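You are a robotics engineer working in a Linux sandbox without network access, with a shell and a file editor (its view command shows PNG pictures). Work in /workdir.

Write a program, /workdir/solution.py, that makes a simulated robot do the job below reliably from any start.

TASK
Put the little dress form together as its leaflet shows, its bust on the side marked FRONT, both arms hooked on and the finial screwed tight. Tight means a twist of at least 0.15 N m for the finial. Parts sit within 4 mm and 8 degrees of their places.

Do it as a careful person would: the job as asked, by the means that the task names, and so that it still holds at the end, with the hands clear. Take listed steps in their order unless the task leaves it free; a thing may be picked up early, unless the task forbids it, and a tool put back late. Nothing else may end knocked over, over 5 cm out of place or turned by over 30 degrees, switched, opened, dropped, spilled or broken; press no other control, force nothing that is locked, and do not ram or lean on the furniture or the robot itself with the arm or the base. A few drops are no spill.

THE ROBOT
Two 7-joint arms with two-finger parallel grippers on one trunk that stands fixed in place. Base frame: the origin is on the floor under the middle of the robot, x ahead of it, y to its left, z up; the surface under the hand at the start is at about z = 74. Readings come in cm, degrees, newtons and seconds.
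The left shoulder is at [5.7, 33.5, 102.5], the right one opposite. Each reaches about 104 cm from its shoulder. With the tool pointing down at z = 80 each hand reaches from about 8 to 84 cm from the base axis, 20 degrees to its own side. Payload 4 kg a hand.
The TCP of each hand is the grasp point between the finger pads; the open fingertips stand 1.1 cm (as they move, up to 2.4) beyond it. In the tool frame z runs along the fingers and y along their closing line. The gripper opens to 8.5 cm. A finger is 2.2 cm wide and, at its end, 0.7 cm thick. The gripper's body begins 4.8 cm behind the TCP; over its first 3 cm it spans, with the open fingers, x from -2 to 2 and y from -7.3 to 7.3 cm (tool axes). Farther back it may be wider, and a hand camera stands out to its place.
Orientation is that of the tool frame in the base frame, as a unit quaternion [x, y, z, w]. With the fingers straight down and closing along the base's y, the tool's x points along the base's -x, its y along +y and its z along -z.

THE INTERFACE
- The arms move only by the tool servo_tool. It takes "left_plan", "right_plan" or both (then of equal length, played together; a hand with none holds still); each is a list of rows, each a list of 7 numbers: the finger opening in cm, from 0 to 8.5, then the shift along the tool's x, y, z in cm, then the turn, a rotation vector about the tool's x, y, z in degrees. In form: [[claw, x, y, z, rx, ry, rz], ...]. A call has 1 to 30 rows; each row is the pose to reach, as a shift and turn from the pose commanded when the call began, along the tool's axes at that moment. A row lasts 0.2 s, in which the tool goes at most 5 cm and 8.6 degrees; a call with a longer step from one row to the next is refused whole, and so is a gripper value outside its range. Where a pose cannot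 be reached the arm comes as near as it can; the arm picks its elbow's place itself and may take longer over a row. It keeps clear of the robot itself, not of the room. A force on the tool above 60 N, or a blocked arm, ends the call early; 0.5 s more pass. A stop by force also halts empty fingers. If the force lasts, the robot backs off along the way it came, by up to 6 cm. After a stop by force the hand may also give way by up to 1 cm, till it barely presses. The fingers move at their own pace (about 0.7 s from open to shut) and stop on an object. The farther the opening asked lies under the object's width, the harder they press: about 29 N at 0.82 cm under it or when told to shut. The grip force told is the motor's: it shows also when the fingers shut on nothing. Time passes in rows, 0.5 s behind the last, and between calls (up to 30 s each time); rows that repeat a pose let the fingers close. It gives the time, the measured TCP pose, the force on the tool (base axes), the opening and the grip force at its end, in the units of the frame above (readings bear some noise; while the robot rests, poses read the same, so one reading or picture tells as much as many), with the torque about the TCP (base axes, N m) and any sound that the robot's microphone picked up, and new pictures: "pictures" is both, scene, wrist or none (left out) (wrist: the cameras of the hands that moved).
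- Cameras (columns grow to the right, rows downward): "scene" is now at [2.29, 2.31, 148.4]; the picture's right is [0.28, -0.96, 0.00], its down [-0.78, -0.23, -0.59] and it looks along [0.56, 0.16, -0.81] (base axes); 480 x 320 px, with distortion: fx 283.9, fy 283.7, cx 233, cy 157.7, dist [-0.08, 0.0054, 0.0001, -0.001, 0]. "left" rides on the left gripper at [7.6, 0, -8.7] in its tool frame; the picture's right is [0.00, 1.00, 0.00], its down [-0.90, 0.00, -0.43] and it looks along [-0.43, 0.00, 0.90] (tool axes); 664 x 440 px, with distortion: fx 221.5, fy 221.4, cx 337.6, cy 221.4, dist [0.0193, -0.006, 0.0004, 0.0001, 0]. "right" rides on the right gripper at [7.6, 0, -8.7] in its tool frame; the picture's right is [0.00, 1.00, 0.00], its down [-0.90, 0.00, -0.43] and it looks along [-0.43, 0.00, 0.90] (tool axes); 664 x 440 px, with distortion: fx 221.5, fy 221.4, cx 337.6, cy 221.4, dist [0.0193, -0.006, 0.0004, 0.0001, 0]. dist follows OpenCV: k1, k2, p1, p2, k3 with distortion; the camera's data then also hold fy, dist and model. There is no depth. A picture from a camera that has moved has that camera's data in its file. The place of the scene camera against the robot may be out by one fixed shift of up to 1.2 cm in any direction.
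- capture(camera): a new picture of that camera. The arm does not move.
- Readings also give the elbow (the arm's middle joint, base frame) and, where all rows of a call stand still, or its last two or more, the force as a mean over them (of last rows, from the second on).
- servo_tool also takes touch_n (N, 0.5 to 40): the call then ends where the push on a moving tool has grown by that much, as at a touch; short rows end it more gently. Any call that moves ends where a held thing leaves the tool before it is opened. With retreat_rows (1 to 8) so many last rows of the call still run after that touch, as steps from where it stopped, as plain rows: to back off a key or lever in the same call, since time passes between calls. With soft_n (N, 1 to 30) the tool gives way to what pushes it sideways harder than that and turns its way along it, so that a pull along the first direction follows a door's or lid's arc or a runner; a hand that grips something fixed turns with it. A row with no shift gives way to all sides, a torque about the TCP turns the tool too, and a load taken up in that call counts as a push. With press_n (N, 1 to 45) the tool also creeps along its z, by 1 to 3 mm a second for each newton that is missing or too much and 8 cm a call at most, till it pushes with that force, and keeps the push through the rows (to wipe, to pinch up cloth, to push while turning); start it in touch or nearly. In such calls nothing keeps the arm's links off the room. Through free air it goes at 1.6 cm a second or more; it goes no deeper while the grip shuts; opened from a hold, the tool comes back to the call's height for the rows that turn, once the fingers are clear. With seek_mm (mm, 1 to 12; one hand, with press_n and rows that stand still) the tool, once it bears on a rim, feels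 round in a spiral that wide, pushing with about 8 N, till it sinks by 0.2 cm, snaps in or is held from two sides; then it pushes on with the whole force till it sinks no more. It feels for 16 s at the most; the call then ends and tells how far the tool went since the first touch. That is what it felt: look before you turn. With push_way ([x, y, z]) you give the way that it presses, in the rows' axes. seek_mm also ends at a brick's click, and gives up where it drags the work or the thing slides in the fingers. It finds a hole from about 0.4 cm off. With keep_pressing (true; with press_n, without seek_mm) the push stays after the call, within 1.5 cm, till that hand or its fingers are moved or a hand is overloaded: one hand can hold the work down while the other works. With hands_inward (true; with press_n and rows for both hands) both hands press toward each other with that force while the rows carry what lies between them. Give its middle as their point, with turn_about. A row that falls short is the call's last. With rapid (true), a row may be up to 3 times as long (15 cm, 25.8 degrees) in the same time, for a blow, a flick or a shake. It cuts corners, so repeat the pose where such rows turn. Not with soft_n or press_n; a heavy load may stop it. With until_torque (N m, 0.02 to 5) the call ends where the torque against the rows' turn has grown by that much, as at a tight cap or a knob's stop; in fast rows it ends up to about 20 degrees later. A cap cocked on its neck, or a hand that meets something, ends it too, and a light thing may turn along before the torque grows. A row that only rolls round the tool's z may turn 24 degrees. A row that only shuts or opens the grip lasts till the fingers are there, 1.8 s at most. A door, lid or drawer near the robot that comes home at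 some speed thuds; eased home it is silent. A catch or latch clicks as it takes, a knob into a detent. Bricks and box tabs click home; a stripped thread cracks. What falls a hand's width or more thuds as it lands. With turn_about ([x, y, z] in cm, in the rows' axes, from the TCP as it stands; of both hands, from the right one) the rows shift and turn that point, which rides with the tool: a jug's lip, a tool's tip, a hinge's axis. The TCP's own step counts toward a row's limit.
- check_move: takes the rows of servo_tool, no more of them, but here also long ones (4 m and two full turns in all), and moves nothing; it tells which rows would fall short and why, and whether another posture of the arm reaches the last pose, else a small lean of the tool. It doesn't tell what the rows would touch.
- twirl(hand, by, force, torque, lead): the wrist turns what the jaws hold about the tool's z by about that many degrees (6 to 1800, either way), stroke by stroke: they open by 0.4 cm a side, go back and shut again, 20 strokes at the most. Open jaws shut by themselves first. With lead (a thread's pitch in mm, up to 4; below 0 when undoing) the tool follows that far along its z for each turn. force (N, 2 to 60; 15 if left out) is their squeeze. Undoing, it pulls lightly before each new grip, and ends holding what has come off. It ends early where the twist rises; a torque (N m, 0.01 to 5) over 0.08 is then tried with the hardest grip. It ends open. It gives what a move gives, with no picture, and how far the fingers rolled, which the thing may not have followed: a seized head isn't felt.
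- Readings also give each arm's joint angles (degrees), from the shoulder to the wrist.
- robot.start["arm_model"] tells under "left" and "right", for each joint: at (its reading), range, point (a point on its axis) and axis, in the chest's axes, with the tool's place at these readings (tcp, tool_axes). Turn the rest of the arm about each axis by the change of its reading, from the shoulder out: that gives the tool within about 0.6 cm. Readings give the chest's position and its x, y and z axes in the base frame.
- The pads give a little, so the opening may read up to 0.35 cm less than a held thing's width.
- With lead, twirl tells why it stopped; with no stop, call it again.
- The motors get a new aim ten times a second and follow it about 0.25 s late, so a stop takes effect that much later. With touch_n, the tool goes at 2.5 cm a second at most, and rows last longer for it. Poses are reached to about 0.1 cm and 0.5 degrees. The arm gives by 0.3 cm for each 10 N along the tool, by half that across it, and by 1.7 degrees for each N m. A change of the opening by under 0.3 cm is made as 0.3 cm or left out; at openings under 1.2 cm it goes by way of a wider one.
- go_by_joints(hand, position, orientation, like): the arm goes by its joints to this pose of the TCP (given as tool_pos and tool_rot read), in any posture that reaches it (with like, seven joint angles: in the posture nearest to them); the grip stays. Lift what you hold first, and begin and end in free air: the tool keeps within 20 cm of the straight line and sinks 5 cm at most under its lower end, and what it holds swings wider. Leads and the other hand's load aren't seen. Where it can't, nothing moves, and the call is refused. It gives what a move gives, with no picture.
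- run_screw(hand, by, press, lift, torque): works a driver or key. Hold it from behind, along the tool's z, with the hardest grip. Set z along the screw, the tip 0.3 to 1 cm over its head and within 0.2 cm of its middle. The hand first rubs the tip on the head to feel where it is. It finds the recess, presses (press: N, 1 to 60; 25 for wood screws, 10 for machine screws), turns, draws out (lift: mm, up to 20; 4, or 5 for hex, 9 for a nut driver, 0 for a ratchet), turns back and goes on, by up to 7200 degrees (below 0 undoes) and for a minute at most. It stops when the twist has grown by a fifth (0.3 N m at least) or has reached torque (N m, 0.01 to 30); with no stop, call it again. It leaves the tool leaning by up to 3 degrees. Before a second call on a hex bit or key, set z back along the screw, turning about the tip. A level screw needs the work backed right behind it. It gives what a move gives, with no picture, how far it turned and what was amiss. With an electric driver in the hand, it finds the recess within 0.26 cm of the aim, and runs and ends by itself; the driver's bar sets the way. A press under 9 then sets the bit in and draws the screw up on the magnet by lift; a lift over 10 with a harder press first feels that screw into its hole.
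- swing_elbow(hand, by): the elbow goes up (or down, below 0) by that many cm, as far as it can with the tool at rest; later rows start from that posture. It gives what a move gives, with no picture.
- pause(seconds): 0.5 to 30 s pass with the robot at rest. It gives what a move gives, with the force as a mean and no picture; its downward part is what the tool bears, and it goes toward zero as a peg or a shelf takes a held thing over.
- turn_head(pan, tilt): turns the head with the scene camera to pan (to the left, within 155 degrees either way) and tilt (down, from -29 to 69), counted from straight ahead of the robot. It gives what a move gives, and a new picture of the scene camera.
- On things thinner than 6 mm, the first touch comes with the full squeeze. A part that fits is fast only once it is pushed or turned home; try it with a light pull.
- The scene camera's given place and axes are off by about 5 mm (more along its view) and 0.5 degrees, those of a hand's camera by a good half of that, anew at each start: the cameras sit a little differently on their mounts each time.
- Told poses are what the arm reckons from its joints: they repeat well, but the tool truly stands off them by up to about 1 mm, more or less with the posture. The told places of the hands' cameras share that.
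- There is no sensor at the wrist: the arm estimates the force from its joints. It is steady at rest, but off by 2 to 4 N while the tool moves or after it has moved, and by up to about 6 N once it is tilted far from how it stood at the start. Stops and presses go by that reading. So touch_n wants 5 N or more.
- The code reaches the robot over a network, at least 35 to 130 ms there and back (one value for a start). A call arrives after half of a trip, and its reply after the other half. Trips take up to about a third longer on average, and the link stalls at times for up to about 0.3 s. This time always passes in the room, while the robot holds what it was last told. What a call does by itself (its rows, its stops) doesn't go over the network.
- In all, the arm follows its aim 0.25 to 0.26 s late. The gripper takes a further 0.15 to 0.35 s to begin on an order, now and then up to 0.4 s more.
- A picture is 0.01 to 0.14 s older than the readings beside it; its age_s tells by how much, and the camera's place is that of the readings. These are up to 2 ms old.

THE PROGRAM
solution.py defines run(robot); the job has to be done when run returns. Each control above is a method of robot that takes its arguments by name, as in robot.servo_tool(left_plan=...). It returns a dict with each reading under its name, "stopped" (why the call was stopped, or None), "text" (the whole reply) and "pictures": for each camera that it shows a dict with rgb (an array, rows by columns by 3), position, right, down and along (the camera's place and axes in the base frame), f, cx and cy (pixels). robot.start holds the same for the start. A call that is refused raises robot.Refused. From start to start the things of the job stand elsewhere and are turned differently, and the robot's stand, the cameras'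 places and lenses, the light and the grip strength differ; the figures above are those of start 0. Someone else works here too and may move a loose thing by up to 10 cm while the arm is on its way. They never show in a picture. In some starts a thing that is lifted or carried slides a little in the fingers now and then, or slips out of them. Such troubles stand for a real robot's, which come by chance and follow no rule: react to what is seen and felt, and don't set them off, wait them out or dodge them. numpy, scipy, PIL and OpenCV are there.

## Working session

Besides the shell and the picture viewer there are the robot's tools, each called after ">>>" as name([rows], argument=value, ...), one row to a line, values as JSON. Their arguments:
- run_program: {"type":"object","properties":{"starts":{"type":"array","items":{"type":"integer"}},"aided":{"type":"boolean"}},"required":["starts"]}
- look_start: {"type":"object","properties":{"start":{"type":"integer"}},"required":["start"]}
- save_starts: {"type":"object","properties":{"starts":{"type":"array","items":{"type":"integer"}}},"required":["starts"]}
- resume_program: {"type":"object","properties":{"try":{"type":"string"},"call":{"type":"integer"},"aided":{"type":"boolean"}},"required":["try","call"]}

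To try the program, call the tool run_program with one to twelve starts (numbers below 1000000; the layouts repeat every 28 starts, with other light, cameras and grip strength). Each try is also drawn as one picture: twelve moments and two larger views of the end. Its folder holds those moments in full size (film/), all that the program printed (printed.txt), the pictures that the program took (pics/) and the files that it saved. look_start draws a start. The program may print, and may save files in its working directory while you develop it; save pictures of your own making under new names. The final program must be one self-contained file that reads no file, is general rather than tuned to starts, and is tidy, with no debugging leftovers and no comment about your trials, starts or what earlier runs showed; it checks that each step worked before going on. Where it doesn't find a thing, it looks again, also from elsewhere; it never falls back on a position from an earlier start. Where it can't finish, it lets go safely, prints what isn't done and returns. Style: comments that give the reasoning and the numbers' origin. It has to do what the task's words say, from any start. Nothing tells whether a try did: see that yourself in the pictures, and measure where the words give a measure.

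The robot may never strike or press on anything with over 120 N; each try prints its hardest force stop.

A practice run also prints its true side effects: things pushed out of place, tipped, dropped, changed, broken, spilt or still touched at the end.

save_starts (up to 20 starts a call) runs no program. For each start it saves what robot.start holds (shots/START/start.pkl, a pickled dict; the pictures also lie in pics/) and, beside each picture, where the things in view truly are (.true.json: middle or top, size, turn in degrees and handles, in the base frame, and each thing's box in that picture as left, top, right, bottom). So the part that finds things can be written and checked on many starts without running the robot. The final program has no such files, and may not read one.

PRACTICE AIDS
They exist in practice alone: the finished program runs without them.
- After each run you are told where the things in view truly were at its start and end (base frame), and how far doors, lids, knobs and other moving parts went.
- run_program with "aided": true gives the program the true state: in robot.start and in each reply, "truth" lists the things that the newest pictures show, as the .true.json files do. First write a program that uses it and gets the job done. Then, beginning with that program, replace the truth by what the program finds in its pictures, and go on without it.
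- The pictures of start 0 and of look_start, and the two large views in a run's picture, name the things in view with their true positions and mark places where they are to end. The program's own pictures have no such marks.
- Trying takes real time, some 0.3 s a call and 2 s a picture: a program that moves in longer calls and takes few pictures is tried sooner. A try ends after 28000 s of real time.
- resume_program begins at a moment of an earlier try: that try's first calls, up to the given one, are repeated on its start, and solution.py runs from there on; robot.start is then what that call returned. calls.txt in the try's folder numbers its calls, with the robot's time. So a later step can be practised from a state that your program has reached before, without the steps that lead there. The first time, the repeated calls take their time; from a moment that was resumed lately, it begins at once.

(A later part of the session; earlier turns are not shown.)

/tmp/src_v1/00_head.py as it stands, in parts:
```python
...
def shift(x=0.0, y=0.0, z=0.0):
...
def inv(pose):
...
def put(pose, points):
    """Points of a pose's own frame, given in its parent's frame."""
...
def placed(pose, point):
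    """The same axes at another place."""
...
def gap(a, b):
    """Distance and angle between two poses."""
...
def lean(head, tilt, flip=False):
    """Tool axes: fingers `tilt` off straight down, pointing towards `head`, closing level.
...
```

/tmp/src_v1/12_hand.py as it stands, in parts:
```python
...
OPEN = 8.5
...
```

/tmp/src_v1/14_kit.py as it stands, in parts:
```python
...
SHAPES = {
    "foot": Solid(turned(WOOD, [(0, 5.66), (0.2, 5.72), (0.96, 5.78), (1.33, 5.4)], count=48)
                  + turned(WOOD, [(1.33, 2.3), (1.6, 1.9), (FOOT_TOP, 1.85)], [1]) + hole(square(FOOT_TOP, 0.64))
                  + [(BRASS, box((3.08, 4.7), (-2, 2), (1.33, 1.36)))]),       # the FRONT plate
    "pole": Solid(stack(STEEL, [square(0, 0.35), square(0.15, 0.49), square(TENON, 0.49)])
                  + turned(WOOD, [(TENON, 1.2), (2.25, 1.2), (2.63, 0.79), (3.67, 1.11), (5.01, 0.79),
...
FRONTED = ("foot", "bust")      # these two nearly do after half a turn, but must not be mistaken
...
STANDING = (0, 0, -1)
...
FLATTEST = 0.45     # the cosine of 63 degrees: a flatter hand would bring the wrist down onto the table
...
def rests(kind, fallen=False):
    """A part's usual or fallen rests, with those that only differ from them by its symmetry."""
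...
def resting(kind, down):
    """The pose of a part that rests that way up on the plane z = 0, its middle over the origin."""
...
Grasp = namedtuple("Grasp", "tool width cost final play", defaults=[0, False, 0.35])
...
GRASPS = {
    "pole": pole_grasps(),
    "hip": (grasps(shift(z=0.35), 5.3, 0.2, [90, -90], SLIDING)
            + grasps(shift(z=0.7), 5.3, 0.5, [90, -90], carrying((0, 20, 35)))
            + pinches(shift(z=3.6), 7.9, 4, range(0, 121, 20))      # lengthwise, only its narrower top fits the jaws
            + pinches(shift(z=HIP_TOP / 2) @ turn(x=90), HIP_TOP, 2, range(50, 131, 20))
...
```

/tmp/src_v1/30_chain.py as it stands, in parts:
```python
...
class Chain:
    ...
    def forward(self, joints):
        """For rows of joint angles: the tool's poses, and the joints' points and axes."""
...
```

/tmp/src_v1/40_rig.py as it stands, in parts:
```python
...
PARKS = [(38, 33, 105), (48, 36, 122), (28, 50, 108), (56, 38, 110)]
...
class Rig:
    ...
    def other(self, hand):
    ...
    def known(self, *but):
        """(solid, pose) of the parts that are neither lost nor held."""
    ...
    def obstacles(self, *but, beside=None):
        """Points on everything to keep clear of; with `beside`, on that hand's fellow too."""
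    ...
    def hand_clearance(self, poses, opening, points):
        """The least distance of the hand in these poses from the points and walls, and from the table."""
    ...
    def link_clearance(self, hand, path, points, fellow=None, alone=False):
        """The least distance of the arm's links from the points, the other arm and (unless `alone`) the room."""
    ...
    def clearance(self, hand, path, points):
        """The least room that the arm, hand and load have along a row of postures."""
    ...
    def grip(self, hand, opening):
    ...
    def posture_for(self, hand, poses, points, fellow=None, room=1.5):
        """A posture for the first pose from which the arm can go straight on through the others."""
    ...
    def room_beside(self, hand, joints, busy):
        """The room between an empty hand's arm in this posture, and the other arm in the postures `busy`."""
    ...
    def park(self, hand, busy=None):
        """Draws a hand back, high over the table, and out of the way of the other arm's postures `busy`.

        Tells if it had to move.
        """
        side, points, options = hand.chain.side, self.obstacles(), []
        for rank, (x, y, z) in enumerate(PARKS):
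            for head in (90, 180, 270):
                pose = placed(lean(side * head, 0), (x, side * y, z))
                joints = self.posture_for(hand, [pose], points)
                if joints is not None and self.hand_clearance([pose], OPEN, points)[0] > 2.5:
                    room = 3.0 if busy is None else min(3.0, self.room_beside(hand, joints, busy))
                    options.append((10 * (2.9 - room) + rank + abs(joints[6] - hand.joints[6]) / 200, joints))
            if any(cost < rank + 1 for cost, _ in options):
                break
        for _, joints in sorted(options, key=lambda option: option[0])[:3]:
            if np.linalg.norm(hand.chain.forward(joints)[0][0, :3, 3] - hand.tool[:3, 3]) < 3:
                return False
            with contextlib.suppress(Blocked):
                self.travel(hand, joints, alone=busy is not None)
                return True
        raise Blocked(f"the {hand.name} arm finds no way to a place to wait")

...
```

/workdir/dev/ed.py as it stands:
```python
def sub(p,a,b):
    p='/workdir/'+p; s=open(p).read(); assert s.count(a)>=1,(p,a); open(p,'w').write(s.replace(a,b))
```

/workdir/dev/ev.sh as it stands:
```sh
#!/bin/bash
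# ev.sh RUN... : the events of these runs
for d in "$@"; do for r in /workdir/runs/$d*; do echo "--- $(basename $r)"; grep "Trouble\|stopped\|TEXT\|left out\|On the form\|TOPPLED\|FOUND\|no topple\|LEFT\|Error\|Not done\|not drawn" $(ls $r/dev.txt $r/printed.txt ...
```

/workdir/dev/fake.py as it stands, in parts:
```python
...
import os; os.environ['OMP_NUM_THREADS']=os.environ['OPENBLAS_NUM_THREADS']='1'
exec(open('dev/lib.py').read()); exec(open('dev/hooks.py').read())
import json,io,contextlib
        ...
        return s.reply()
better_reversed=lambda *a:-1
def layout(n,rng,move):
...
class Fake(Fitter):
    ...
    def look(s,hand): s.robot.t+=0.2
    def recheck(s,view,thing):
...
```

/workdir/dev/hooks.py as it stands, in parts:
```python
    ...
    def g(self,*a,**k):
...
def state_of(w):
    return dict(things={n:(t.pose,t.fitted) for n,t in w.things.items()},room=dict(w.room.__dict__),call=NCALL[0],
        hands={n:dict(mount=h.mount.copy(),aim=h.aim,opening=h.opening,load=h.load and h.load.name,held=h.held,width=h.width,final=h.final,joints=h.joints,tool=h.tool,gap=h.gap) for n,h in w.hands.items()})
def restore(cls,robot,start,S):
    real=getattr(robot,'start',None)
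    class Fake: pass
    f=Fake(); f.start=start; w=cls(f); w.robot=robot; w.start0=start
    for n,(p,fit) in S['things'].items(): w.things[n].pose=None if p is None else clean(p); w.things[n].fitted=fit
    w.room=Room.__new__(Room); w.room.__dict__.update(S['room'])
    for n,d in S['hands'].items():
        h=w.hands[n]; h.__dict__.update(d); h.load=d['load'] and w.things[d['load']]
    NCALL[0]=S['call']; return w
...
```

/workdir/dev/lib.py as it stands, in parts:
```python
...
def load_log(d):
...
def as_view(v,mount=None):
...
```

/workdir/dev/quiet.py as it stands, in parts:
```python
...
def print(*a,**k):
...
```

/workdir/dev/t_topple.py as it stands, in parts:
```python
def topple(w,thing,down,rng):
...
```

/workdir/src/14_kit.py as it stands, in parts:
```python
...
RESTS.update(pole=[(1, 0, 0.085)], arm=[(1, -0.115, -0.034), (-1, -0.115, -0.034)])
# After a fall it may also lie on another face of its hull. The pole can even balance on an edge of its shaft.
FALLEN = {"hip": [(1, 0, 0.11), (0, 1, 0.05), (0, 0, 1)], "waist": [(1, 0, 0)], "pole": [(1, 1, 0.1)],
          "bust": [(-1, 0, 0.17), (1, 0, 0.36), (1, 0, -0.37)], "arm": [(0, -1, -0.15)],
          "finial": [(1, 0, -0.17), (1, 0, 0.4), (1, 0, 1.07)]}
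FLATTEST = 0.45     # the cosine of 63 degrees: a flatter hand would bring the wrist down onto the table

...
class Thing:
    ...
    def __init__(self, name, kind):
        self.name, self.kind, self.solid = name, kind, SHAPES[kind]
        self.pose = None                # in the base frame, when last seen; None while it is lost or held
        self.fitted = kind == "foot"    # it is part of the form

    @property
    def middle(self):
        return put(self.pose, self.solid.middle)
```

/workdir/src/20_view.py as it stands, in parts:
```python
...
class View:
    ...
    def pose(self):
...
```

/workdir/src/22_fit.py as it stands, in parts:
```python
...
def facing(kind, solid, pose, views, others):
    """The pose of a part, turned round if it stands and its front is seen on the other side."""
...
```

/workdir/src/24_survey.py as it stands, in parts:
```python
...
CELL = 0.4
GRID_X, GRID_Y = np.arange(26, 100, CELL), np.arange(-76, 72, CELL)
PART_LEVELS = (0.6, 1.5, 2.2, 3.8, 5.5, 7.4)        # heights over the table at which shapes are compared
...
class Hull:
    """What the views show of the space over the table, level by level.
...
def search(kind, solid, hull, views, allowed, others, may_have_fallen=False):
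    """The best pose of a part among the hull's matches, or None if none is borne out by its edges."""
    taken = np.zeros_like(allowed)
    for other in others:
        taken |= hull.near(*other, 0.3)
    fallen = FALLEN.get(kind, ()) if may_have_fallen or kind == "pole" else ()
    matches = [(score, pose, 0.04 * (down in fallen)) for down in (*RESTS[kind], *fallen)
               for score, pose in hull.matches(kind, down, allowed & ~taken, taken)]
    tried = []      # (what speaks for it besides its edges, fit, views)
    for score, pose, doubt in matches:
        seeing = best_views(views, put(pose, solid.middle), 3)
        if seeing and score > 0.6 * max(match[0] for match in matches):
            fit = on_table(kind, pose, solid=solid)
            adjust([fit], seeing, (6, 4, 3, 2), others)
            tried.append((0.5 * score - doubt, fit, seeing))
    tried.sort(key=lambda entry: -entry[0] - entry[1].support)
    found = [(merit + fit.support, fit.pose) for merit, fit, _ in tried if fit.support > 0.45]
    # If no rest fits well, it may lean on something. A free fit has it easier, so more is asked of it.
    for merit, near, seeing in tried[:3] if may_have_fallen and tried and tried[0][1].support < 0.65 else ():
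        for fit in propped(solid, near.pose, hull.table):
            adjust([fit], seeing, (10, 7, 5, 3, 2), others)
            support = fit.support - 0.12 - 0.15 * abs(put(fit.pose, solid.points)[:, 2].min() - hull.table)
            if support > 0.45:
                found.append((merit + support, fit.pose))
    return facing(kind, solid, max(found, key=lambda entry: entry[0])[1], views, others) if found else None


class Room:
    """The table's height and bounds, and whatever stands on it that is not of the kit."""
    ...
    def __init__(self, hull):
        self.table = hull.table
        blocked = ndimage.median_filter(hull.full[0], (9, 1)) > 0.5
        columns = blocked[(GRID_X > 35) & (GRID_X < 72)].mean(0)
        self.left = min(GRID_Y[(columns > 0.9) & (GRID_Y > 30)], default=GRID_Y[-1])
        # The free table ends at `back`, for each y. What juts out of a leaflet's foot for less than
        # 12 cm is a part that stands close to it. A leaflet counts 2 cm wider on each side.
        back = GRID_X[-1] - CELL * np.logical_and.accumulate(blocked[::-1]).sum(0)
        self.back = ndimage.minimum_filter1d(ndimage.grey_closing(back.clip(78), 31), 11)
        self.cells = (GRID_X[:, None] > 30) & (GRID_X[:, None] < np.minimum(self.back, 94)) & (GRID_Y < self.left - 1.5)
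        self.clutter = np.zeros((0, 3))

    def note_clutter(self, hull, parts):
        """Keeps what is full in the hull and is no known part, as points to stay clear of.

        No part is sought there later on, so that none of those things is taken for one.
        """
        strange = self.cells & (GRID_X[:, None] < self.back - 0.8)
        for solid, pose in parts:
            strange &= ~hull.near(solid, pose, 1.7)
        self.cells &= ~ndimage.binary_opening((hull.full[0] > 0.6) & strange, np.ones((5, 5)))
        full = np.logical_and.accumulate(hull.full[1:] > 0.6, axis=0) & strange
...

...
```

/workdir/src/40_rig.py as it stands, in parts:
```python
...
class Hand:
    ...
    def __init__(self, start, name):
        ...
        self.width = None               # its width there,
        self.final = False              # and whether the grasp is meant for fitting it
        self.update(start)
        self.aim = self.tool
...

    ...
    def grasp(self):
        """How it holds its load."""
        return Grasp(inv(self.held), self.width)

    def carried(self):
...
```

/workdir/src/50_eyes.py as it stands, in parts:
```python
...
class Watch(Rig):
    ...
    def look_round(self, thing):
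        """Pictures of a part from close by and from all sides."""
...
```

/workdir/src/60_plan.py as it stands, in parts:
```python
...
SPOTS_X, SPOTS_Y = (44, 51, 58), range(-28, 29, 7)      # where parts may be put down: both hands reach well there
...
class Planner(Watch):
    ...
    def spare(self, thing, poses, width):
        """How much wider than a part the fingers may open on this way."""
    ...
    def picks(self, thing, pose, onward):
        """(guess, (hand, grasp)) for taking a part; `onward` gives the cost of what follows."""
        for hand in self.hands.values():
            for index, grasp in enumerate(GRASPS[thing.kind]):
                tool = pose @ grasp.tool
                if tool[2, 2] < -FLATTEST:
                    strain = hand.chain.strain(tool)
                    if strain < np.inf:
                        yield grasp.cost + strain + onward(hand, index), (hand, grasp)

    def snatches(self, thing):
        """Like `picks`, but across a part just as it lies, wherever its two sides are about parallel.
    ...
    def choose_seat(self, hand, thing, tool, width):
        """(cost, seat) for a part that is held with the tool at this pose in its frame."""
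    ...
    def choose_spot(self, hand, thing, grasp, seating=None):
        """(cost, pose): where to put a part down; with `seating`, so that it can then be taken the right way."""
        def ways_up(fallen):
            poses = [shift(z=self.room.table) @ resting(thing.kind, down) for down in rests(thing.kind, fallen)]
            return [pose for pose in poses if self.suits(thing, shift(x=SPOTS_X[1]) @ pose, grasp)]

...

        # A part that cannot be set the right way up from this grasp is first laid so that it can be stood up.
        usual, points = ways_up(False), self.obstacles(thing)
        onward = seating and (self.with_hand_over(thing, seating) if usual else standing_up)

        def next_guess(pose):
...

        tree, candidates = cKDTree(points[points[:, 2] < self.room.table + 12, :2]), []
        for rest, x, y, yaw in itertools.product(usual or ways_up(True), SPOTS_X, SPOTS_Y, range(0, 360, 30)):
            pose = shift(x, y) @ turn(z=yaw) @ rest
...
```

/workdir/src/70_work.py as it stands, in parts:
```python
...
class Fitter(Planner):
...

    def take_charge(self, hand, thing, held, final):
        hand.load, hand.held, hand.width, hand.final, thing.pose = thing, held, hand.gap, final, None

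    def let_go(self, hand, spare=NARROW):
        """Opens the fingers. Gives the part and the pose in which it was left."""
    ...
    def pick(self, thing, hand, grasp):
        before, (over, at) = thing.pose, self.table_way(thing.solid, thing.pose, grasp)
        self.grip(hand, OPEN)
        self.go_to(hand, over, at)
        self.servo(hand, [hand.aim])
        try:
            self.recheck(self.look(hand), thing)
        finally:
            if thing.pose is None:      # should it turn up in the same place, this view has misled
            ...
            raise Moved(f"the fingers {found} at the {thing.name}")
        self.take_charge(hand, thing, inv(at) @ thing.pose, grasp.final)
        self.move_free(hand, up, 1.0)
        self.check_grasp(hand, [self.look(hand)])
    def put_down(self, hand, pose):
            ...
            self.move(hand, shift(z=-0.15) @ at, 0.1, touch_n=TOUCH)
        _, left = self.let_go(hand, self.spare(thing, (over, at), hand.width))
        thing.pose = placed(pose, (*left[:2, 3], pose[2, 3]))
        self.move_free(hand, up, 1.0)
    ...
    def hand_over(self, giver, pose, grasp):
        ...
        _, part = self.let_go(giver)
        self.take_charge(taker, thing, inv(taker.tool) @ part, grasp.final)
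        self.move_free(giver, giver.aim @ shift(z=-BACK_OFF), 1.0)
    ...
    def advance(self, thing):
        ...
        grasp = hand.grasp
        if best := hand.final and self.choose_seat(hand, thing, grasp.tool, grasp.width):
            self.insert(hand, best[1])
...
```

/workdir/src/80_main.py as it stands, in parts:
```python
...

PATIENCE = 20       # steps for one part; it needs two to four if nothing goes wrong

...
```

```bash
cd /workdir; cp -r src /tmp/src_v2; python3 - <<'P'
exec(open('dev/ed.py').read())
# rests
sub('src/14_kit.py','''# After a fall it may also lie on another face of its hull. The pole can even balance on an edge of its shaft.
FALLEN = {"hip": [(1, 0, 0.11), (0, 1, 0.05), (0, 0, 1)], "waist": [(1, 0, 0)], "pole": [(1, 1, 0.1)],
          "bust": [(-1, 0, 0.17), (1, 0, 0.36), (1, 0, -0.37)], "arm": [(0, -1, -0.15)],
          "finial": [(1, 0, -0.17), (1, 0, 0.4), (1, 0, 1.07)]}
''','''# After a fall it may also lie on another broad face of its hull, and it can be put down on those too.
FALLEN = {"hip": [(1, 0, 0.11), (0, 0, 1)], "waist": [(1, 0, 0)], "bust": [(-1, 0, 0.17), (1, 0, 0.36)],
          "arm": [(0, -1, -0.15)], "finial": [(1, 0, -0.17)]}
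# By chance it may stay on a narrow face or an edge. Put down like that, it would topple.
POISED = {"hip": [(0, 1, 0.05)], "pole": [(1, 1, 0.1)], "bust": [(1, 0, -0.37)], "finial": [(1, 0, 0.4), (1, 0, 1.07)],
          "arm": [(np.sin(roll), np.cos(roll), -0.03) for roll in np.radians(range(-60, 61, 30))]}
''')
sub('src/24_survey.py','''    fallen = FALLEN.get(kind, ()) if may_have_fallen or kind == "pole" else ()
''','''    fallen = FALLEN.get(kind, []) + POISED.get(kind, []) if may_have_fallen or kind == "pole" else []
''')
sub('src/14_kit.py','''        self.fitted = kind == "foot"    # it is part of the form
''','''        self.fitted = kind == "foot"    # it is part of the form
        self.lay = STANDING             # the direction that pointed down when it was last picked up
        self.carried_by = []            # the grasps that have only moved it so far
''')
# the grasp
sub('src/40_rig.py','''        self.final = False              # and whether the grasp is meant for fitting it
''','''        self.planned = None             # and the Grasp that was meant
''')
sub('src/40_rig.py','''        """How it holds its load."""
        return Grasp(inv(self.held), self.width)
''','''        """How it holds its load. What follows was planned for the grasp meant, so a slight shift is left aside."""
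        tool = inv(self.held)
        return self.planned if np.less(gap(tool, self.planned.tool), (0.5, 5)).all() else self.planned._replace(tool=tool)
''')
sub('src/70_work.py','''    def take_charge(self, hand, thing, held, final):
        hand.load, hand.held, hand.width, hand.final, thing.pose = thing, held, hand.gap, final, None
''','''    def take_charge(self, hand, thing, held, grasp):
        hand.load, hand.held, hand.width, hand.planned, thing.pose = thing, held, hand.gap, grasp, None
''')
sub('src/70_work.py','''        self.take_charge(hand, thing, inv(at) @ thing.pose, grasp.final)
''','''        thing.lay = -thing.pose[2, :3]
        self.take_charge(hand, thing, inv(at) @ thing.pose, grasp)
''')
sub('src/70_work.py','inv(taker.tool) @ part, grasp.final)','inv(taker.tool) @ part, grasp)')
sub('src/70_work.py','if best := hand.final and self.choose_seat(hand, thing, grasp.tool, grasp.width):','if best := grasp.final and self.choose_seat(hand, thing, inv(hand.held), hand.width):')
sub('src/70_work.py','''        _, left = self.let_go(hand, self.spare(thing, (over, at), hand.width))
''','''        thing.carried_by.append(hand.planned)
        _, left = self.let_go(hand, self.spare(thing, (over, at), hand.width))
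''')
sub('src/60_plan.py','''        """(guess, (hand, grasp)) for taking a part; `onward` gives the cost of what follows."""
        for hand in self.hands.values():
            for index, grasp in enumerate(GRASPS[thing.kind]):
                tool = pose @ grasp.tool
                if tool[2, 2] < -FLATTEST:
                    strain = hand.chain.strain(tool)
                    if strain < np.inf:
                        yield grasp.cost + strain + onward(hand, index), (hand, grasp)
''','''        """(guess, (hand, grasp)) for taking a part; `onward` gives the cost of what follows.

        A style of grasp costs more each time that it has only moved the part, so that no detour goes round for ever.
        """
        for hand, (index, grasp) in itertools.product(self.hands.values(), enumerate(GRASPS[thing.kind])):
            tool = pose @ grasp.tool
            if tool[2, 2] < -FLATTEST and (strain := hand.chain.strain(tool)) < np.inf:
                uses = sum(g.width == grasp.width and abs(g.tool[2, 2] - grasp.tool[2, 2]) < 0.01 for g in thing.carried_by)
                yield grasp.cost + strain + 2 * uses * (not grasp.final) + onward(hand, index), (hand, grasp)
''')
sub('src/60_plan.py','''        def ways_up(fallen):
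            poses = [shift(z=self.room.table) @ resting(thing.kind, down) for down in rests(thing.kind, fallen)]
''','''        def ways_up(downs):
            poses = [shift(z=self.room.table) @ resting(thing.kind, down) for down in downs]
''')
sub('src/60_plan.py','''        # A part that cannot be set the right way up from this grasp is first laid so that it can be stood up.
        usual, points = ways_up(False), self.obstacles(thing)
''','''        # A part that cannot be set the right way up from this grasp is first laid so that it can be stood up,
        # if need be just as it lay.
        usual, points = ways_up(rests(thing.kind)), self.obstacles(thing)
        lay = thing.lay if thing.pose is None else -thing.pose[2, :3]
        options = usual or ways_up(rests(thing.kind, fallen=True)) or ways_up([lay])
''')
sub('src/60_plan.py','itertools.product(usual or ways_up(True), SPOTS_X','itertools.product(options, SPOTS_X')
sub('src/80_main.py','PATIENCE = 20 ','PATIENCE = 30 ')
sub('dev/hooks.py','final=h.final','planned=h.planned and tuple(h.planned)')
sub('dev/hooks.py',"h.load=d['load'] and w.things[d['load']]","h.load=d['load'] and w.things[d['load']]; h.planned=Grasp(*d['planned']) if d.get('planned') else Grasp(inv(h.held),h.width,0,d.get('final')) if h.load else None")
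# the front edge
sub('src/24_survey.py','np.arange(26, 100, CELL)','np.arange(21, 100, CELL)')
sub('src/24_survey.py','''        # The free table ends at `back`''','''        rows = blocked[:, np.abs(GRID_Y) < 25].mean(1)
        self.front = max(GRID_X[(rows > 0.8) & (GRID_X < 34)], default=GRID_X[0])
        # The free table ends at `back`''')
sub('src/24_survey.py','''        self.cells = (GRID_X[:, None] > 30) & (GRID_X[:, None] < np.minimum(self.back, 94)) & (GRID_Y < self.left - 1.5)
''','''        self.cells = ((GRID_X[:, None] > self.front + 1) & (GRID_X[:, None] < np.minimum(self.back, 94))
                      & (GRID_Y < self.left - 1.5))
''')
sub('src/24_survey.py','''        No part is sought there later on, so that none of those things is taken for one.
        """
        strange = self.cells & (GRID_X[:, None] < self.back - 0.8)
''','''        No part is sought there later on, so that none of those things is taken for one. Near the
        front edge the views see the floor through the space over the table, which tells nothing.
        """
        strange = self.cells & (GRID_X[:, None] > self.front + 7) & (GRID_X[:, None] < self.back - 0.8)
''')
P
awk 'length>120{print FILENAME": "FNR}' src/*.py; cat dev/raw.py dev/lib.py; sed -n 1,40p dev/mc.py
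```

```text
src/40_rig.py: 42
src/60_plan.py: 77
# views of a run of the final build, from its pics folder
import sys; A=sys.argv[1:]; sys.argv=sys.argv[:1]
exec(open('dev/fake.py').read().split("better_reversed=")[0])
Watch.note=lambda *a:None
class Raw:
    def __init__(s,run):
        s.run=run; n=int(run.split('start')[1]); s.start=pickle.load(open(f'shots/{n}/start.pkl','rb'))
        s.files={}
        for f in glob.glob(f'runs/{run}/pics/*.png'):
            k,h=os.path.basename(f)[:-4].split('_')
            if h!='scene': s.files[int(k),h]=f
        s.keys=sorted(s.files); s.w=w=Fitter(FakeRobot(s.start))
        f=f'/tmp/raw_{run}.pkl'
        if os.path.exists(f):
            s.w=restore(Fitter,FakeRobot(s.start),s.start,pickle.load(open(f,'rb'))); return
        ks=[k for k in s.keys if k[0]>0][:8]
        w.look_over=lambda:(setattr(w,'rounds',9),[s.view(k[0]) for k in ks])[1]
        w.survey(); del w.look_over; w.rounds=1; pickle.dump(state_of(w),open(f,'wb'))
    def view(s,n,gap=8.5):
        k=next(k for k in s.keys if k[0]==n); f=s.files[k]; p=json.load(open(f[:-3]+'json')); p['rgb']=cv2.imread(f)[:,:,::-1].copy()
        h=s.w.hands[k[1]]; v=View(p,h.mount); v.tool=v.told@inv(h.camera); v.opening=gap; v.hides=[(hand_at(gap,with_camera=False),v.tool)]; v.n=n
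        return v
    def views(s,a,b): return [s.view(k[0]) for k in s.keys if a<=k[0]<=b]
    def fit(s,*names):
        w=s.w
        for n in names:
            t=w.things[n]; host,off=SEATS[t.kind]; t.pose=w.things[host].pose@off; t.fitted=True
def draw(views,solid,pose,others=(),path='pics/see.png',cols=4):
    ims=[]
    for v in views:
        f=outline(v,solid,pose,others)
        if not len(f): continue
        px=v.project(put(pose,f[:,:3]))[0]; m,wt=find_edges(v,px,f[:,3:5],f[:,5],2)
        ims.append(label(overlay(v.rgb,[(px,px+m[:,None]*f[:,3:5],wt)],size=(380,380),pad=25),getattr(v,'n','')))
    montage(ims,cols,path)
import glob,pickle,sys,time
sys.path.insert(0,'dev')
for _f in sorted(glob.glob('src/*.py')): exec(compile(open(_f).read(),_f,'exec'))
from mont import *
np.set_printoptions(precision=2,suppress=True,linewidth=200)
def load_log(d):
    L=pickle.load(open(d+'/log.pkl','rb'))
    for v in L['views']: v['pic']['rgb']=cv2.imdecode(np.frombuffer(v['pic']['rgb'],np.uint8),1)
    return L
def as_view(v,mount=None):
    w=View(v['pic'],v['mount'] if mount is None else mount,v['tool'],v['gap'])
    w.hides=[(hand_at(v['gap'],with_camera=False),v['tool']),(hand_at(v['other'][1]),v['other'][0])]
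    return w
# how often is there no way to take a displaced part: python3 dev/mc.py "seeds" "names" [rest index]
import sys; ARGS=sys.argv[1:]; sys.argv=sys.argv[:1]
exec(open('dev/fake.py').read())
def stage(n,name):
    with contextlib.redirect_stdout(io.StringIO()): w=Fake(n,0)
    for k in ORDER[:ORDER.index(name)]:
        t=w.things[k]; s=w.seats(t)[0]; t.pose=s.host.pose@s.offset; t.fitted=True
    return w
def displace(w,name,rng,down=None):
    thing=w.things[name]; m=thing.middle; keep=thing.pose
    for _ in range(500):
        p=keep if down is None else shift(m[0],m[1],74)@resting(thing.kind,down)
        p=shift(*put(turn(z=rng.uniform(0,360)),(rng.uniform(2,10),0,0)))@shift(*m)@turn(z=rng.uniform(-180,180)*(0.3 if thing.kind=='pole' else 1))@shift(*-m)@p
        sk=put(p,thing.solid.skin)
        if cKDTree(w.obstacles(thing)).query(sk)[0].min()>1 and w.room.distance(sk)[1].min()>1 and sk[:,0].min()>30: return p
if __name__=='__main__' and ARGS:
  for name in ARGS[1].split(','):
    bad=0; N=0; T=time.process_time()
    for n in eval(ARGS[0]):
        w=stage(n,name); thing=w.things[name]; keep=thing.pose; rng=np.random.default_rng(n)
        for k in range(3):
            thing.pose=keep; thing.pose=displace(w,name,rng,eval(ARGS[2]) if len(ARGS)>2 else None); N+=1
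            try: w.choose_pick(thing)
            except Trouble:
                bad+=1; near=cKDTree(w.obstacles(thing)).query(put(thing.pose,thing.solid.skin))[0].min()
                print('  ',name,n,k,thing.middle.round(1),'yaw',round(heading(thing.pose[:3,0 if thing.pose[2,2]>.9 else 2])),'foot',w.things['foot'].middle[:2].round(1),f'near {near:.1f} back {w.room.distance(put(thing.pose,thing.solid.skin))[1].min():.1f}',flush=True)
    print(name,bad,'of',N,f'{time.process_time()-T:.0f}s',flush=True)
```

```bash
cd /workdir; python3 - <<'P'
exec(open('dev/ed.py').read())
sub('src/40_rig.py','''        tool = inv(self.held)
        return self.planned if np.less(gap(tool, self.planned.tool), (0.5, 5)).all() else self.planned._replace(tool=tool)
''','''        slight = np.less(gap(inv(self.held), self.planned.tool), (0.5, 5)).all()
        return self.planned if slight else self.planned._replace(tool=inv(self.held))
''')
sub('src/60_plan.py','''                uses = sum(g.width == grasp.width and abs(g.tool[2, 2] - grasp.tool[2, 2]) < 0.01 for g in thing.carried_by)
''','''                uses = sum(used.width == grasp.width and abs(used.tool[2, 2] - grasp.tool[2, 2]) < 0.01
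                           for used in thing.carried_by)
''')
sub('src/70_work.py','''        self.grip(hand, OPEN)
        self.recheck(self.look(hand), thing)

''','''        self.grip(hand, OPEN)
        self.recheck(self.look(hand), thing)
        if thing.kind in FRONTED and thing.lay[2] > -0.95:      # while it lay, its front may have been mistaken
            thing.pose = facing(thing.kind, thing.solid, thing.pose, self.look_round(thing), self.known(thing))

''')
sub('dev/fake.py','better_reversed=lambda *a:-1','better_reversed=lambda *a:-1; facing=lambda k,s,p,*a:p')
P
awk 'length>120{print FILENAME": "FNR}' src/*.py
(timeout 570 python3 dev/mc3.py "range(0,6)" "[('hip',(0,0,1)),('hip',(0,1,0.05)),('hip',(1,0,0.11)),('finial',(1,0,0.4)),('finial',(1,0,1.07))]" 12 25 > /tmp/o1 2>&1 &
timeout 570 python3 dev/mc3.py "range(0,6)" "[('bust',(1,0,-0.37)),('bust',(1,0,0.36)),('bust',(-1,0,0.17)),('arm 1',(0,1,-0.03)),('arm 1',(0.5,0.87,-0.03)),('arm 1',(-0.87,0.5,-0.03))]" 12 25 > /tmp/o2 2>&1 & wait); cat /tmp/o1 /tmp/o2
```

```text
hip (0, 0, 1) 0 of 6 puts [2, 2, 3, 3, 2, 2] 135s
hip (0, 1, 0.05) 0 of 6 puts [2, 0, 1, 2, 0, 0] 38s
hip (1, 0, 0.11) 0 of 6 puts [1, 1, 2, 2, 1, 1] 36s
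finial (1, 0, 0.4) 0 of 6 puts [2, 1, 2, 2, 2, 1] 125s
   finial 3 [76.4 12.7 75.4] z head -72 foot [63.5  5. ] Trouble: no way is found to go on with the finial. Trouble: the left arm finds no clear way.
finial (1, 0, 1.07) 1 of 6 puts [3, 2, 3, 3, 3, 2] 155s
bust (1, 0, -0.37) 0 of 6 puts [1, 1, 1, 1, 1, 1] 103s
bust (1, 0, 0.36) 0 of 6 puts [1, 1, 2, 2, 2, 2] 102s
bust (-1, 0, 0.17) 0 of 6 puts [1, 0, 0, 0, 1, 1] 26s
arm 1 (0, 1, -0.03) 0 of 6 puts [0, 0, 0, 0, 0, 0] 55s
arm 1 (0.5, 0.87, -0.03) 0 of 6 puts [0, 0, 0, 0, 0, 0] 27s
arm 1 (-0.87, 0.5, -0.03) 0 of 6 puts [0, 0, 0, 0, 0, 0] 25s
```

```bash
cd /workdir; grep -v "go_to\|park" /tmp/mc3_finial1.07_3.txt | head -50 | cut -c1-200; grep -v "go_to\|park" /tmp/mc3_finial1.07_0.txt | head -30 | cut -c1-200;  grep -v "go_to\|park" /tmp/mc3_finial0.4_0.txt | head -30 | cut -c1-200
```

```text
== state 1600: finial
[1600 t=11 cpu=406] pick finial left G(w2.5746020327041594 c0.7 False)
== state 1610: finial
Trouble: no way is found to go on with the finial.
== state 1610: finial
Trouble: no way is found to go on with the finial.
== state 1610: finial
Trouble: no way is found to go on with the finial.
[1610 t=42 cpu=408] put_down left <[ 44.5 -27.1  76.4] head -120 tilt 43 cam down>
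== state 1620: finial
[1620 t=66 cpu=414] pick finial right G(w2.45 c1.5 False)
== state 1632: finial
[1632 t=100 cpu=416] put_down right <[44.   5.6 75. ] head 90 tilt 100 cam down>
== state 1639: finial
[1639 t=125 cpu=426] pick finial left G(w2.45 c0.7 False)
== state 1651: finial
[1651 t=162 cpu=431] put_down left <[ 44. -28.  74.] head 0 tilt 180 cam down>
== state 1660: finial
[1660 t=196 cpu=432] pick finial left G(w2.45 c0.0 True)
Trouble: the left arm finds no clear way.
== state 1663: finial
[1663 t=204 cpu=433] pick finial left G(w2.45 c0.0 True)
Trouble: the left arm finds no clear way.
== state 1664: finial
[1664 t=205 cpu=434] pick finial left G(w2.45 c0.0 True)
== state 1370: finial
[1370 t=9 cpu=334] pick finial left G(w2.4599766702810286 c0.0 False)
== state 1380: finial
Trouble: no way is found to go on with the finial.
== state 1380: finial
Trouble: no way is found to go on with the finial.
== state 1380: finial
Trouble: no way is found to go on with the finial.
[1380 t=30 cpu=336] put_down left <[ 43.  -14.   76.4] head 0 tilt 43 cam down>
== state 1386: finial
[1386 t=43 cpu=339] pick finial right G(w2.45 c1.5 False)
== state 1397: finial
[1397 t=68 cpu=341] put_down right <[44.   5.6 75. ] head 90 tilt 100 cam down>
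== state 1404: finial
[1404 t=94 cpu=348] pick finial left G(w2.45 c0.7 False)
== state 1415: finial
[1415 t=120 cpu=354] put_down left <[ 44. -14.  74.] head 0 tilt 180 cam down>
== state 1424: finial
[1424 t=141 cpu=355] pick finial right G(w2.45 c0.0 True)
== state 1436: finial
[1436 t=176 cpu=355] insert right Seat(pole 105)
== state 1019: finial
[1019 t=9 cpu=212] pick finial left G(w2.45 c1.5 False)
== state 1029: finial
[1029 t=30 cpu=213] put_down left <[ 44.  -12.6  75. ] head -90 tilt 100 cam down>
== state 1036: finial
[1036 t=55 cpu=223] pick finial right G(w2.45 c0.7 False)
== state 1047: finial
[1047 t=80 cpu=228] put_down right <[ 44. -14.  74.] head 0 tilt 180 cam down>
== state 1054: finial
[1054 t=107 cpu=229] pick finial right G(w2.45 c0.0 True)
== state 1063: finial
[1063 t=134 cpu=229] insert right Seat(pole -150)
```

```bash
cd /workdir; tail -32 /tmp/mc3_finial1.07_3.txt | cut -c1-200; cat > /tmp/w.py <<'P'
import sys; sys.argv=sys.argv[:1]
exec(open('dev/fake.py').read())
start,S,hn,joints=pickle.load(open('/tmp/way_3.pkl','rb'))
w=restore(Fitter,None,start,S); h=w.hands[hn]
print(h.joints,joints,h.tool[:3,3],w.other(h).tool[:3,3],w.other(h).joints)
pts=w.obstacles(beside=h)
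for q in (h.joints,joints):
    print(h.chain.forward(q)[0][0][:3,3], w.clearance(h,q[None],pts), w.link_clearance(h,q[None],pts,w.other(h).joints),w.link_clearance(h,q[None],pts), w.hand_clearance(h.chain.forward(q)[0],8.5,pts))
P
python3 /tmp/w.py
```

```text
== state 1632: finial
[1632 t=100 cpu=416] put_down right <[44.   5.6 75. ] head 90 tilt 100 cam down>
[1632 t=100 cpu=416] go_to right <[44.   6.1 81.7] head 90 tilt 35 cam up>
== state 1639: finial
[1639 t=125 cpu=426] pick finial left G(w2.45 c0.7 False)
[1640 t=126 cpu=426] go_to left <[44.2  8.8 82. ] head -96 tilt 61 cam up>
[1640 t=126 cpu=426] park right [[-20.81  57.16 -24.33 112.72 
== state 1651: finial
[1651 t=162 cpu=431] put_down left <[ 44. -28.  74.] head 0 tilt 180 cam down>
[1651 t=162 cpu=431] go_to left <[ 44.2 -27.3  82.4] head -105 tilt 20 cam down>
== state 1660: finial
[1660 t=196 cpu=432] pick finial left G(w2.45 c0.0 True)
[1661 t=197 cpu=432] go_to left <[ 43.8 -27.9  82.3] head -90 tilt 15 cam up>
[1661 t=197 cpu=432] park right [[ 48.47  59.85 -15.21  53.49 
[1661 t=197 cpu=432] park right [[  43.2    60.42  -19.18   54
Trouble: the left arm finds no clear way.
[1661 t=197 cpu=432] park left [[-19.24   3.14 -20.06 102.86 
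[1663 t=204 cpu=432] park left
[1663 t=204 cpu=433] park right
== state 1663: finial
[1663 t=204 cpu=433] pick finial left G(w2.45 c0.0 True)
[1664 t=205 cpu=433] go_to left <[ 43.8 -27.9  82.3] head -90 tilt 15 cam up>
[1664 t=205 cpu=433] park right [[ 48.47  59.85 -15.21  53.49 
[1664 t=205 cpu=433] park right [[-19.37   3.09 -20.11 102.92 
Trouble: the left arm finds no clear way.
[1664 t=205 cpu=433] park left [[-19.24   3.14 -20.06 102.86 
[1664 t=205 cpu=433] park left
[1664 t=205 cpu=433] park right
== state 1664: finial
[1664 t=205 cpu=434] pick finial left G(w2.45 c0.0 True)
[1665 t=206 cpu=434] go_to left <[ 43.7 -27.9  82.3] head -75 tilt 15 cam up>
[1665 t=206 cpu=434] park right [[ 47.63  59.15 -21.02  56.75 
[  43.2    60.42  -19.18   54.86    0.7    54.   -126.54] [ 48.47  59.85 -15.21  53.49   5.52  55.22  32.49] [ 44.17 -27.34  82.36] [ 38. -33. 105.] [-19.24   3.14 -20.06 102.86   1.12  74.19  88.93]
[ 44.17 -27.34  82.36] 3.0 3.9332810306006083 3.9332810306006083 (np.float64(3.0), np.float64(7.040559650835803))
[ 43.8  -27.89  82.33] -0.18959228157135222 -0.18959228157135222 -0.18959228157135222 (np.float64(3.0), np.float64(7.06336286027485))
```

```bash
cd /workdir; cat >> /tmp/w.py <<'P'
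r=w.other(h); busy=joints[None]; points=w.obstacles()
for rank,(x,y,z) in enumerate(PARKS):
    for head in (90,180,270):
        pose=placed(lean(-head,0),(x,-y,z)); q=w.posture_for(r,[pose],points)
        print(rank,head,q, None if q is None else (w.hand_clearance([pose],OPEN,points)[0],w.room_beside(r,q,busy)))
print(h.chain.forward(joints)[1])
P
python3 /tmp/w.py
```

```text
[  43.2    60.42  -19.18   54.86    0.7    54.   -126.54] [ 48.47  59.85 -15.21  53.49   5.52  55.22  32.49] [ 44.17 -27.34  82.36] [ 38. -33. 105.] [-19.24   3.14 -20.06 102.86   1.12  74.19  88.93]
[ 44.17 -27.34  82.36] 3.0 3.9332810306006083 3.9332810306006083 (np.float64(3.0), np.float64(7.040559650835803))
[ 43.8  -27.89  82.33] -0.18959228157135222 -0.18959228157135222 -0.18959228157135222 (np.float64(3.0), np.float64(7.06336286027485))
0 90 [-19.24   3.14 -20.06 102.86   1.12  74.19  88.93] (5.0, np.float64(-0.18959228157135222))
0 180 [-19.22   3.13 -20.06 102.87   1.11  74.19  -1.08] (5.0, np.float64(1.2329477191030636))
0 270 [-19.21   3.14 -20.06 102.86   1.12  74.19 -91.09] (5.0, np.float64(3.0))
1 90 [-15.44  18.29 -19.13  53.25   6.25 109.31  89.31] (5.0, 5.0)
1 180 [-15.43  18.28 -19.13  53.26   6.24 109.3   -0.7 ] (5.0, 5.0)
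1 270 [-15.42  18.29 -19.13  53.25   6.25 109.31 -90.71] (5.0, 5.0)
2 90 [-60.16  -4.01 -20.31 103.79  -1.42  79.98 130.17] (5.0, 5.0)
2 180 [-60.16  -4.02 -20.31 103.8   -1.42  79.98  40.17] (5.0, 5.0)
2 270 [-60.13  -4.02 -20.3  103.8   -1.42  79.98 -49.84] (5.0, 5.0)
3 90 [-14.69  27.66 -16.41  61.39   7.54  91.9   90.35] (5.0, 5.0)
3 180 [-14.69  27.65 -16.42  61.41   7.53  91.89   0.34] (5.0, 5.0)
3 270 [-14.68  27.66 -16.41  61.4    7.54  91.9  -89.66] (5.0, 5.0)
[[[  6.01  32.99  89.64]
  [  6.41  33.35 102.48]
  [ 18.95  20.14 113.04]
  [ 30.48   6.17 123.76]
  [ 39.16 -11.2  116.15]
  [ 43.82 -19.86 112.22]
  [ 43.81 -24.21  96.05]]]
```

```bash
cd /workdir; python3 - <<'P'
exec(open('dev/ed.py').read())
sub('src/40_rig.py','''            if np.linalg.norm(hand.chain.forward(joints)[0][0, :3, 3] - hand.tool[:3, 3]) < 3:
''','''            if np.abs(joints - hand.joints).max() < 5:
''')
P
(timeout 575 python3 dev/fake.py "range(0,14)" 0.2 > /tmp/o1 2>&1 &
timeout 575 python3 dev/fake.py "range(14,28)" 0.2 > /tmp/o2 2>&1 & wait); cat /tmp/o1 /tmp/o2 | cut -c1-220
```

```text
0 ok  cpu 79 t 1209 put 1 ho 2 Trouble: (moved hip to [52.63 31.52 76.3 ]). Trouble: (moved finial to [ 77.72 -28.98  75.45]).
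1 ok  cpu 76 t 1171 put 1 ho 2 Trouble: (moved hip to [43.73  7.7  76.3 ]). Trouble: (moved waist to [56.37 20.69 75.3 ]).
2 ok  cpu 91 t 1300 put 2 ho 2 Trouble: (moved waist to [61.23 21.28 75.3 ]). Trouble: (moved bust to [ 76.26 -20.15  78.  ]). Trouble: (moved arm 1 to [ 51.49 -19.11  74.76]).
3 ok  cpu 48 t 1013 put 0 ho 2 Trouble: (moved bust to [ 69.62 -25.3   78.  ]). Trouble: (moved arm 2 to [ 50.09 -13.92  74.76]).
4 ok  cpu 60 t 1185 put 2 ho 2 Trouble: (moved waist to [52.91  0.09 75.3 ]). Trouble: (moved bust to [ 53.98 -33.96  78.  ]).
5 ok  cpu 49 t 1074 put 0 ho 2 Trouble: (moved bust to [ 70.01 -15.58  78.  ]). Trouble: (moved arm 1 to [38.87  3.91 74.76]).
6 ok  cpu 49 t 827 put 0 ho 2
7 ok  cpu 46 t 1003 put 0 ho 2 Trouble: (moved arm 2 to [ 55.9  -39.42  74.76]). Trouble: the right arm finds no clear way.
14 ok  cpu 54 t 926 put 1 ho 2
15 ok  cpu 61 t 1001 put 1 ho 2 Trouble: (moved waist to [ 43.91 -15.12  75.3 ]).
16 ok  cpu 76 t 1366 put 2 ho 2 Trouble: (moved hip to [47.73 10.01 76.3 ]). Trouble: (moved arm 1 to [53.85 -9.63 74.76]). Trouble: (moved arm 2 to [ 52.1  -30.9   74.76]). Trouble: (moved finial to [ 58.52 -26.82  75.4
17 ok  cpu 54 t 1039 put 0 ho 2 Trouble: (moved pole to [62.5  9.6 75.3]). Trouble: (moved arm 2 to [ 52.31 -22.78  74.76]).
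18 ok  cpu 39 t 969 put 0 ho 2 Trouble: (moved waist to [56.95  9.81 75.3 ]). Trouble: (moved arm 2 to [ 55.43 -14.85  74.76]).
19 ok  cpu 50 t 991 put 1 ho 2 Trouble: (moved waist to [70.   11.19 75.3 ]).
20 ok  cpu 51 t 1262 put 1 ho 2 Trouble: (moved hip to [ 44.11 -12.51  76.3 ]). Trouble: (moved waist to [71.73 -0.7  75.3 ]). Trouble: (moved cap to [61.37 12.17 74.5 ]). Trouble: (moved finial to [ 61.41 -33.83  75.45]
21 ok  cpu 57 t 1251 put 0 ho 2 Trouble: (moved waist to [46.07 -8.64 75.3 ]). Trouble: (moved bust to [ 74.22 -46.59  78.  ]). Trouble: (moved finial to [ 66.49 -42.52  75.45]).
22 ok  cpu 57 t 1252 put 1 ho 2 Trouble: (moved pole to [60.78  4.3  75.3 ]). Trouble: (moved hip to [64.21  0.99 76.3 ]). Trouble: (moved finial to [ 47.14 -30.64  75.45]).
23 ok  cpu 39 t 1043 put 1 ho 2 Trouble: (moved hip to [60.38 37.39 76.3 ]).
```

```bash
cd /workdir; N=40 dev/ev.sh 037_start287 | head -30; cat > /tmp/f.py <<'P'
import sys; A=sys.argv[1:]; sys.argv=sys.argv[:1]
exec(open('dev/lib.py').read())
for n in eval(A[0]):
    L=load_log(f'runs/037_start{n}')
    S=L['states'][min(L['states'])]
    vs=[as_view(v,S['hands'][v['hand']]['mount']) for v in L['views'][:10]]
    hull=Hull(vs,74.0); r=Room(hull); old=len(S['room']['clutter'])
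    r.note_clutter(hull,[(SHAPES[k.split()[0]],p) for k,(p,_) in S['things'].items() if p is not None])
    blocked = ndimage.median_filter(hull.full[0], (9, 1)) > 0.5
    print(n,'front',r.front.round(1),'foot',S['things']['foot'][0][:2,3],'clutter',old,len(r.clutter),'min x',r.clutter[:,0].min().round(1),blocked[:34:2, np.abs(GRID_Y) < 25].mean(1).round(1),flush=True)
P
(python3 /tmp/f.py "range(280,286)" & python3 /tmp/f.py "range(286,292)" & wait)
```

```text
--- 037_start287
Trouble: the pole has slipped out of the left hand.
   FOUND pole LOST 
Trouble: the pole is not found.
   FOUND pole LOST 
Trouble: the pole is not found.
   FOUND pole LOST 
Trouble: the pole is not found.
   FOUND pole LOST 
Trouble: the pole is not found.
   FOUND pole LOST 
Trouble: the pole is not found.
LEFT ['pole', 'hip', 'waist', 'bust', 'arm 1', 'arm 2', 'cap', 'finial']
286 front 22.2 foot [ 63.5  -10.05] clutter 7994 7956 min x 29.4 [1.  1.  0.2 0.  0.  0.  0.  0.  0.  0.  0.  0.  0.  0.  0.  0.  0. ]
280 front 22.2 foot [63.58  0.07] clutter 4110 4222 min x 29.4 [1.  1.  0.4 0.  0.  0.  0.  0.  0.  0.  0.  0.  0.  0.  0.  0.  0. ]
287 front 21.8 foot [ 63.53 -10.05] clutter 4620 4760 min x 29.4 [1. 1. 0. 0. 0. 0. 0. 0. 0. 0. 0. 0. 0. 0. 0. 0. 0.]
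281 front 21.8 foot [63.48 -0.04] clutter 4544 4642 min x 29.4 [1. 1. 0. 0. 0. 0. 0. 0. 0. 0. 0. 0. 0. 0. 0. 0. 0.]
282 front 27.0 foot [ 68.47 -10.01] clutter 5152 4722 min x 34.2 [1.  1.  1.  1.  1.  1.  1.  1.  0.7 0.  0.  0.  0.  0.  0.  0.  0. ]
288 front 22.2 foot [63.46 -4.96] clutter 4416 4536 min x 29.4 [1. 1. 0. 0. 0. 0. 0. 0. 0. 0. 0. 0. 0. 0. 0. 0. 0.]
283 front 22.2 foot [63.56  4.97] clutter 6642 6606 min x 29.4 [1. 1. 0. 0. 0. 0. 0. 0. 0. 0. 0. 0. 0. 0. 0. 0. 0.]
289 front 27.0 foot [68.44 -9.96] clutter 4216 3690 min x 34.2 [1.  1.  1.  1.  1.  1.  1.  1.  0.6 0.  0.  0.  0.  0.  0.  0.  0. ]
284 front 27.0 foot [68.46 -5.03] clutter 5618 5200 min x 34.2 [1.  1.  1.  1.  1.  1.  1.  1.  0.7 0.  0.  0.  0.  0.  0.  0.  0. ]
290 front 22.2 foot [ 63.49 -10.02] clutter 7560 7644 min x 29.4 [1. 1. 0. 0. 0. 0. 0. 0. 0. 0. 0. 0. 0. 0. 0. 0. 0.]
285 front 22.2 foot [63.46 -0.03] clutter 5916 5958 min x 29.4 [1. 1. 0. 0. 0. 0. 0. 0. 0. 0. 0. 0. 0. 0. 0. 0. 0.]
291 front 27.4 foot [68.52 -9.97] clutter 4896 4372 min x 35.0 [1.  1.  1.  1.  1.  1.  1.  1.  0.8 0.  0.  0.  0.  0.  0.  0.  0. ]
```

```bash
cd /workdir; cat > /tmp/f2.py <<'P'
import sys; A=sys.argv[1:]; sys.argv=sys.argv[:1]
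exec(open('dev/lib.py').read())
L=load_log(f'runs/037_start287')
S=L['states'][min(L['states'])]
mv=lambda v:as_view(v,S['hands'][v['hand']]['mount'])
vs=[mv(v) for v in L['views'][:10]]
hull=Hull(vs,74.0); r=Room(hull)
known=[(SHAPES[k.split()[0]],p) for k,(p,_) in S['things'].items() if p is not None]
r.note_clutter(hull,known)
im=np.zeros((len(GRID_X),len(GRID_Y),3),np.uint8); im[...,0]=hull.full[0]*120; im[...,1]=r.cells*70
i,j=np.round((r.clutter[:,:2]-(GRID_X[0],GRID_Y[0]))/CELL).astype(int).T
for a,b,z in sorted(zip(i,j,r.clutter[:,2]),key=lambda t:t[2]): im[a,b]=(min(255,60+12*(z-74)),)*2+(255,)
print([(k,v['call']) for k,v in enumerate(L['views'])][:40], sorted(L['states']))
st=sorted(L['states'])
vs2=[mv(v) for v in L['views'] if st[2]<v['call']<=st[3]]
h2=Hull(vs2,74.0); others=[(SHAPES[k.split()[0]],p) for k,(p,_) in S['things'].items() if p is not None and k!='pole']
p=search('pole',SHAPES['pole'],h2,vs2,r.cells,others,True); print(len(vs2),p, p is not None and put(p,SHAPES['pole'].middle), L['views'][-1]['truth'].get('pole'))
im2=np.dstack([h2.full[0],h2.full[1],h2.full[2]])*255
cv2.imwrite('pics/see.png',cv2.resize(np.vstack([im[::-1,::-1],im2[::-1,::-1].astype(np.uint8)]),None,fx=2.5,fy=2.5,interpolation=0))
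P
python3 /tmp/f2.py
```

```text
[(0, 0), (1, 0), (2, 4), (3, 7), (4, 10), (5, 13), (6, 19), (7, 22), (8, 25), (9, 28), (10, 36), (11, 42), (12, 54), (13, 57), (14, 60), (15, 63), (16, 69), (17, 72), (18, 75), (19, 78), (20, 84), (21, 88), (22, 91), (23, 96), (24, 99), (25, 102), (26, 105), (27, 110), (28, 113), (29, 116), (30, 119), (31, 124), (32, 127), (33, 130), (34, 133), (35, 138), (36, 141), (37, 144), (38, 147), (39, 153)] [30, 42, 47, 80, 106, 134, 164, 194]
8 [[-0.02  0.97  0.25 24.11]
 [ 0.09  0.25 -0.96  4.99]
 [-1.    0.   -0.09 76.3 ]
 [ 0.    0.    0.    1.  ]] [27.02 -6.19 75.24] [{'name': 'square pole', 'centre': [27.1, -6.2, 75.3], 'size': [3.6, 3.6, 23.2], 'yaw': -165.0, 'tilt': 95, 'foot_top_z': [72.5, 78.1]}]
```

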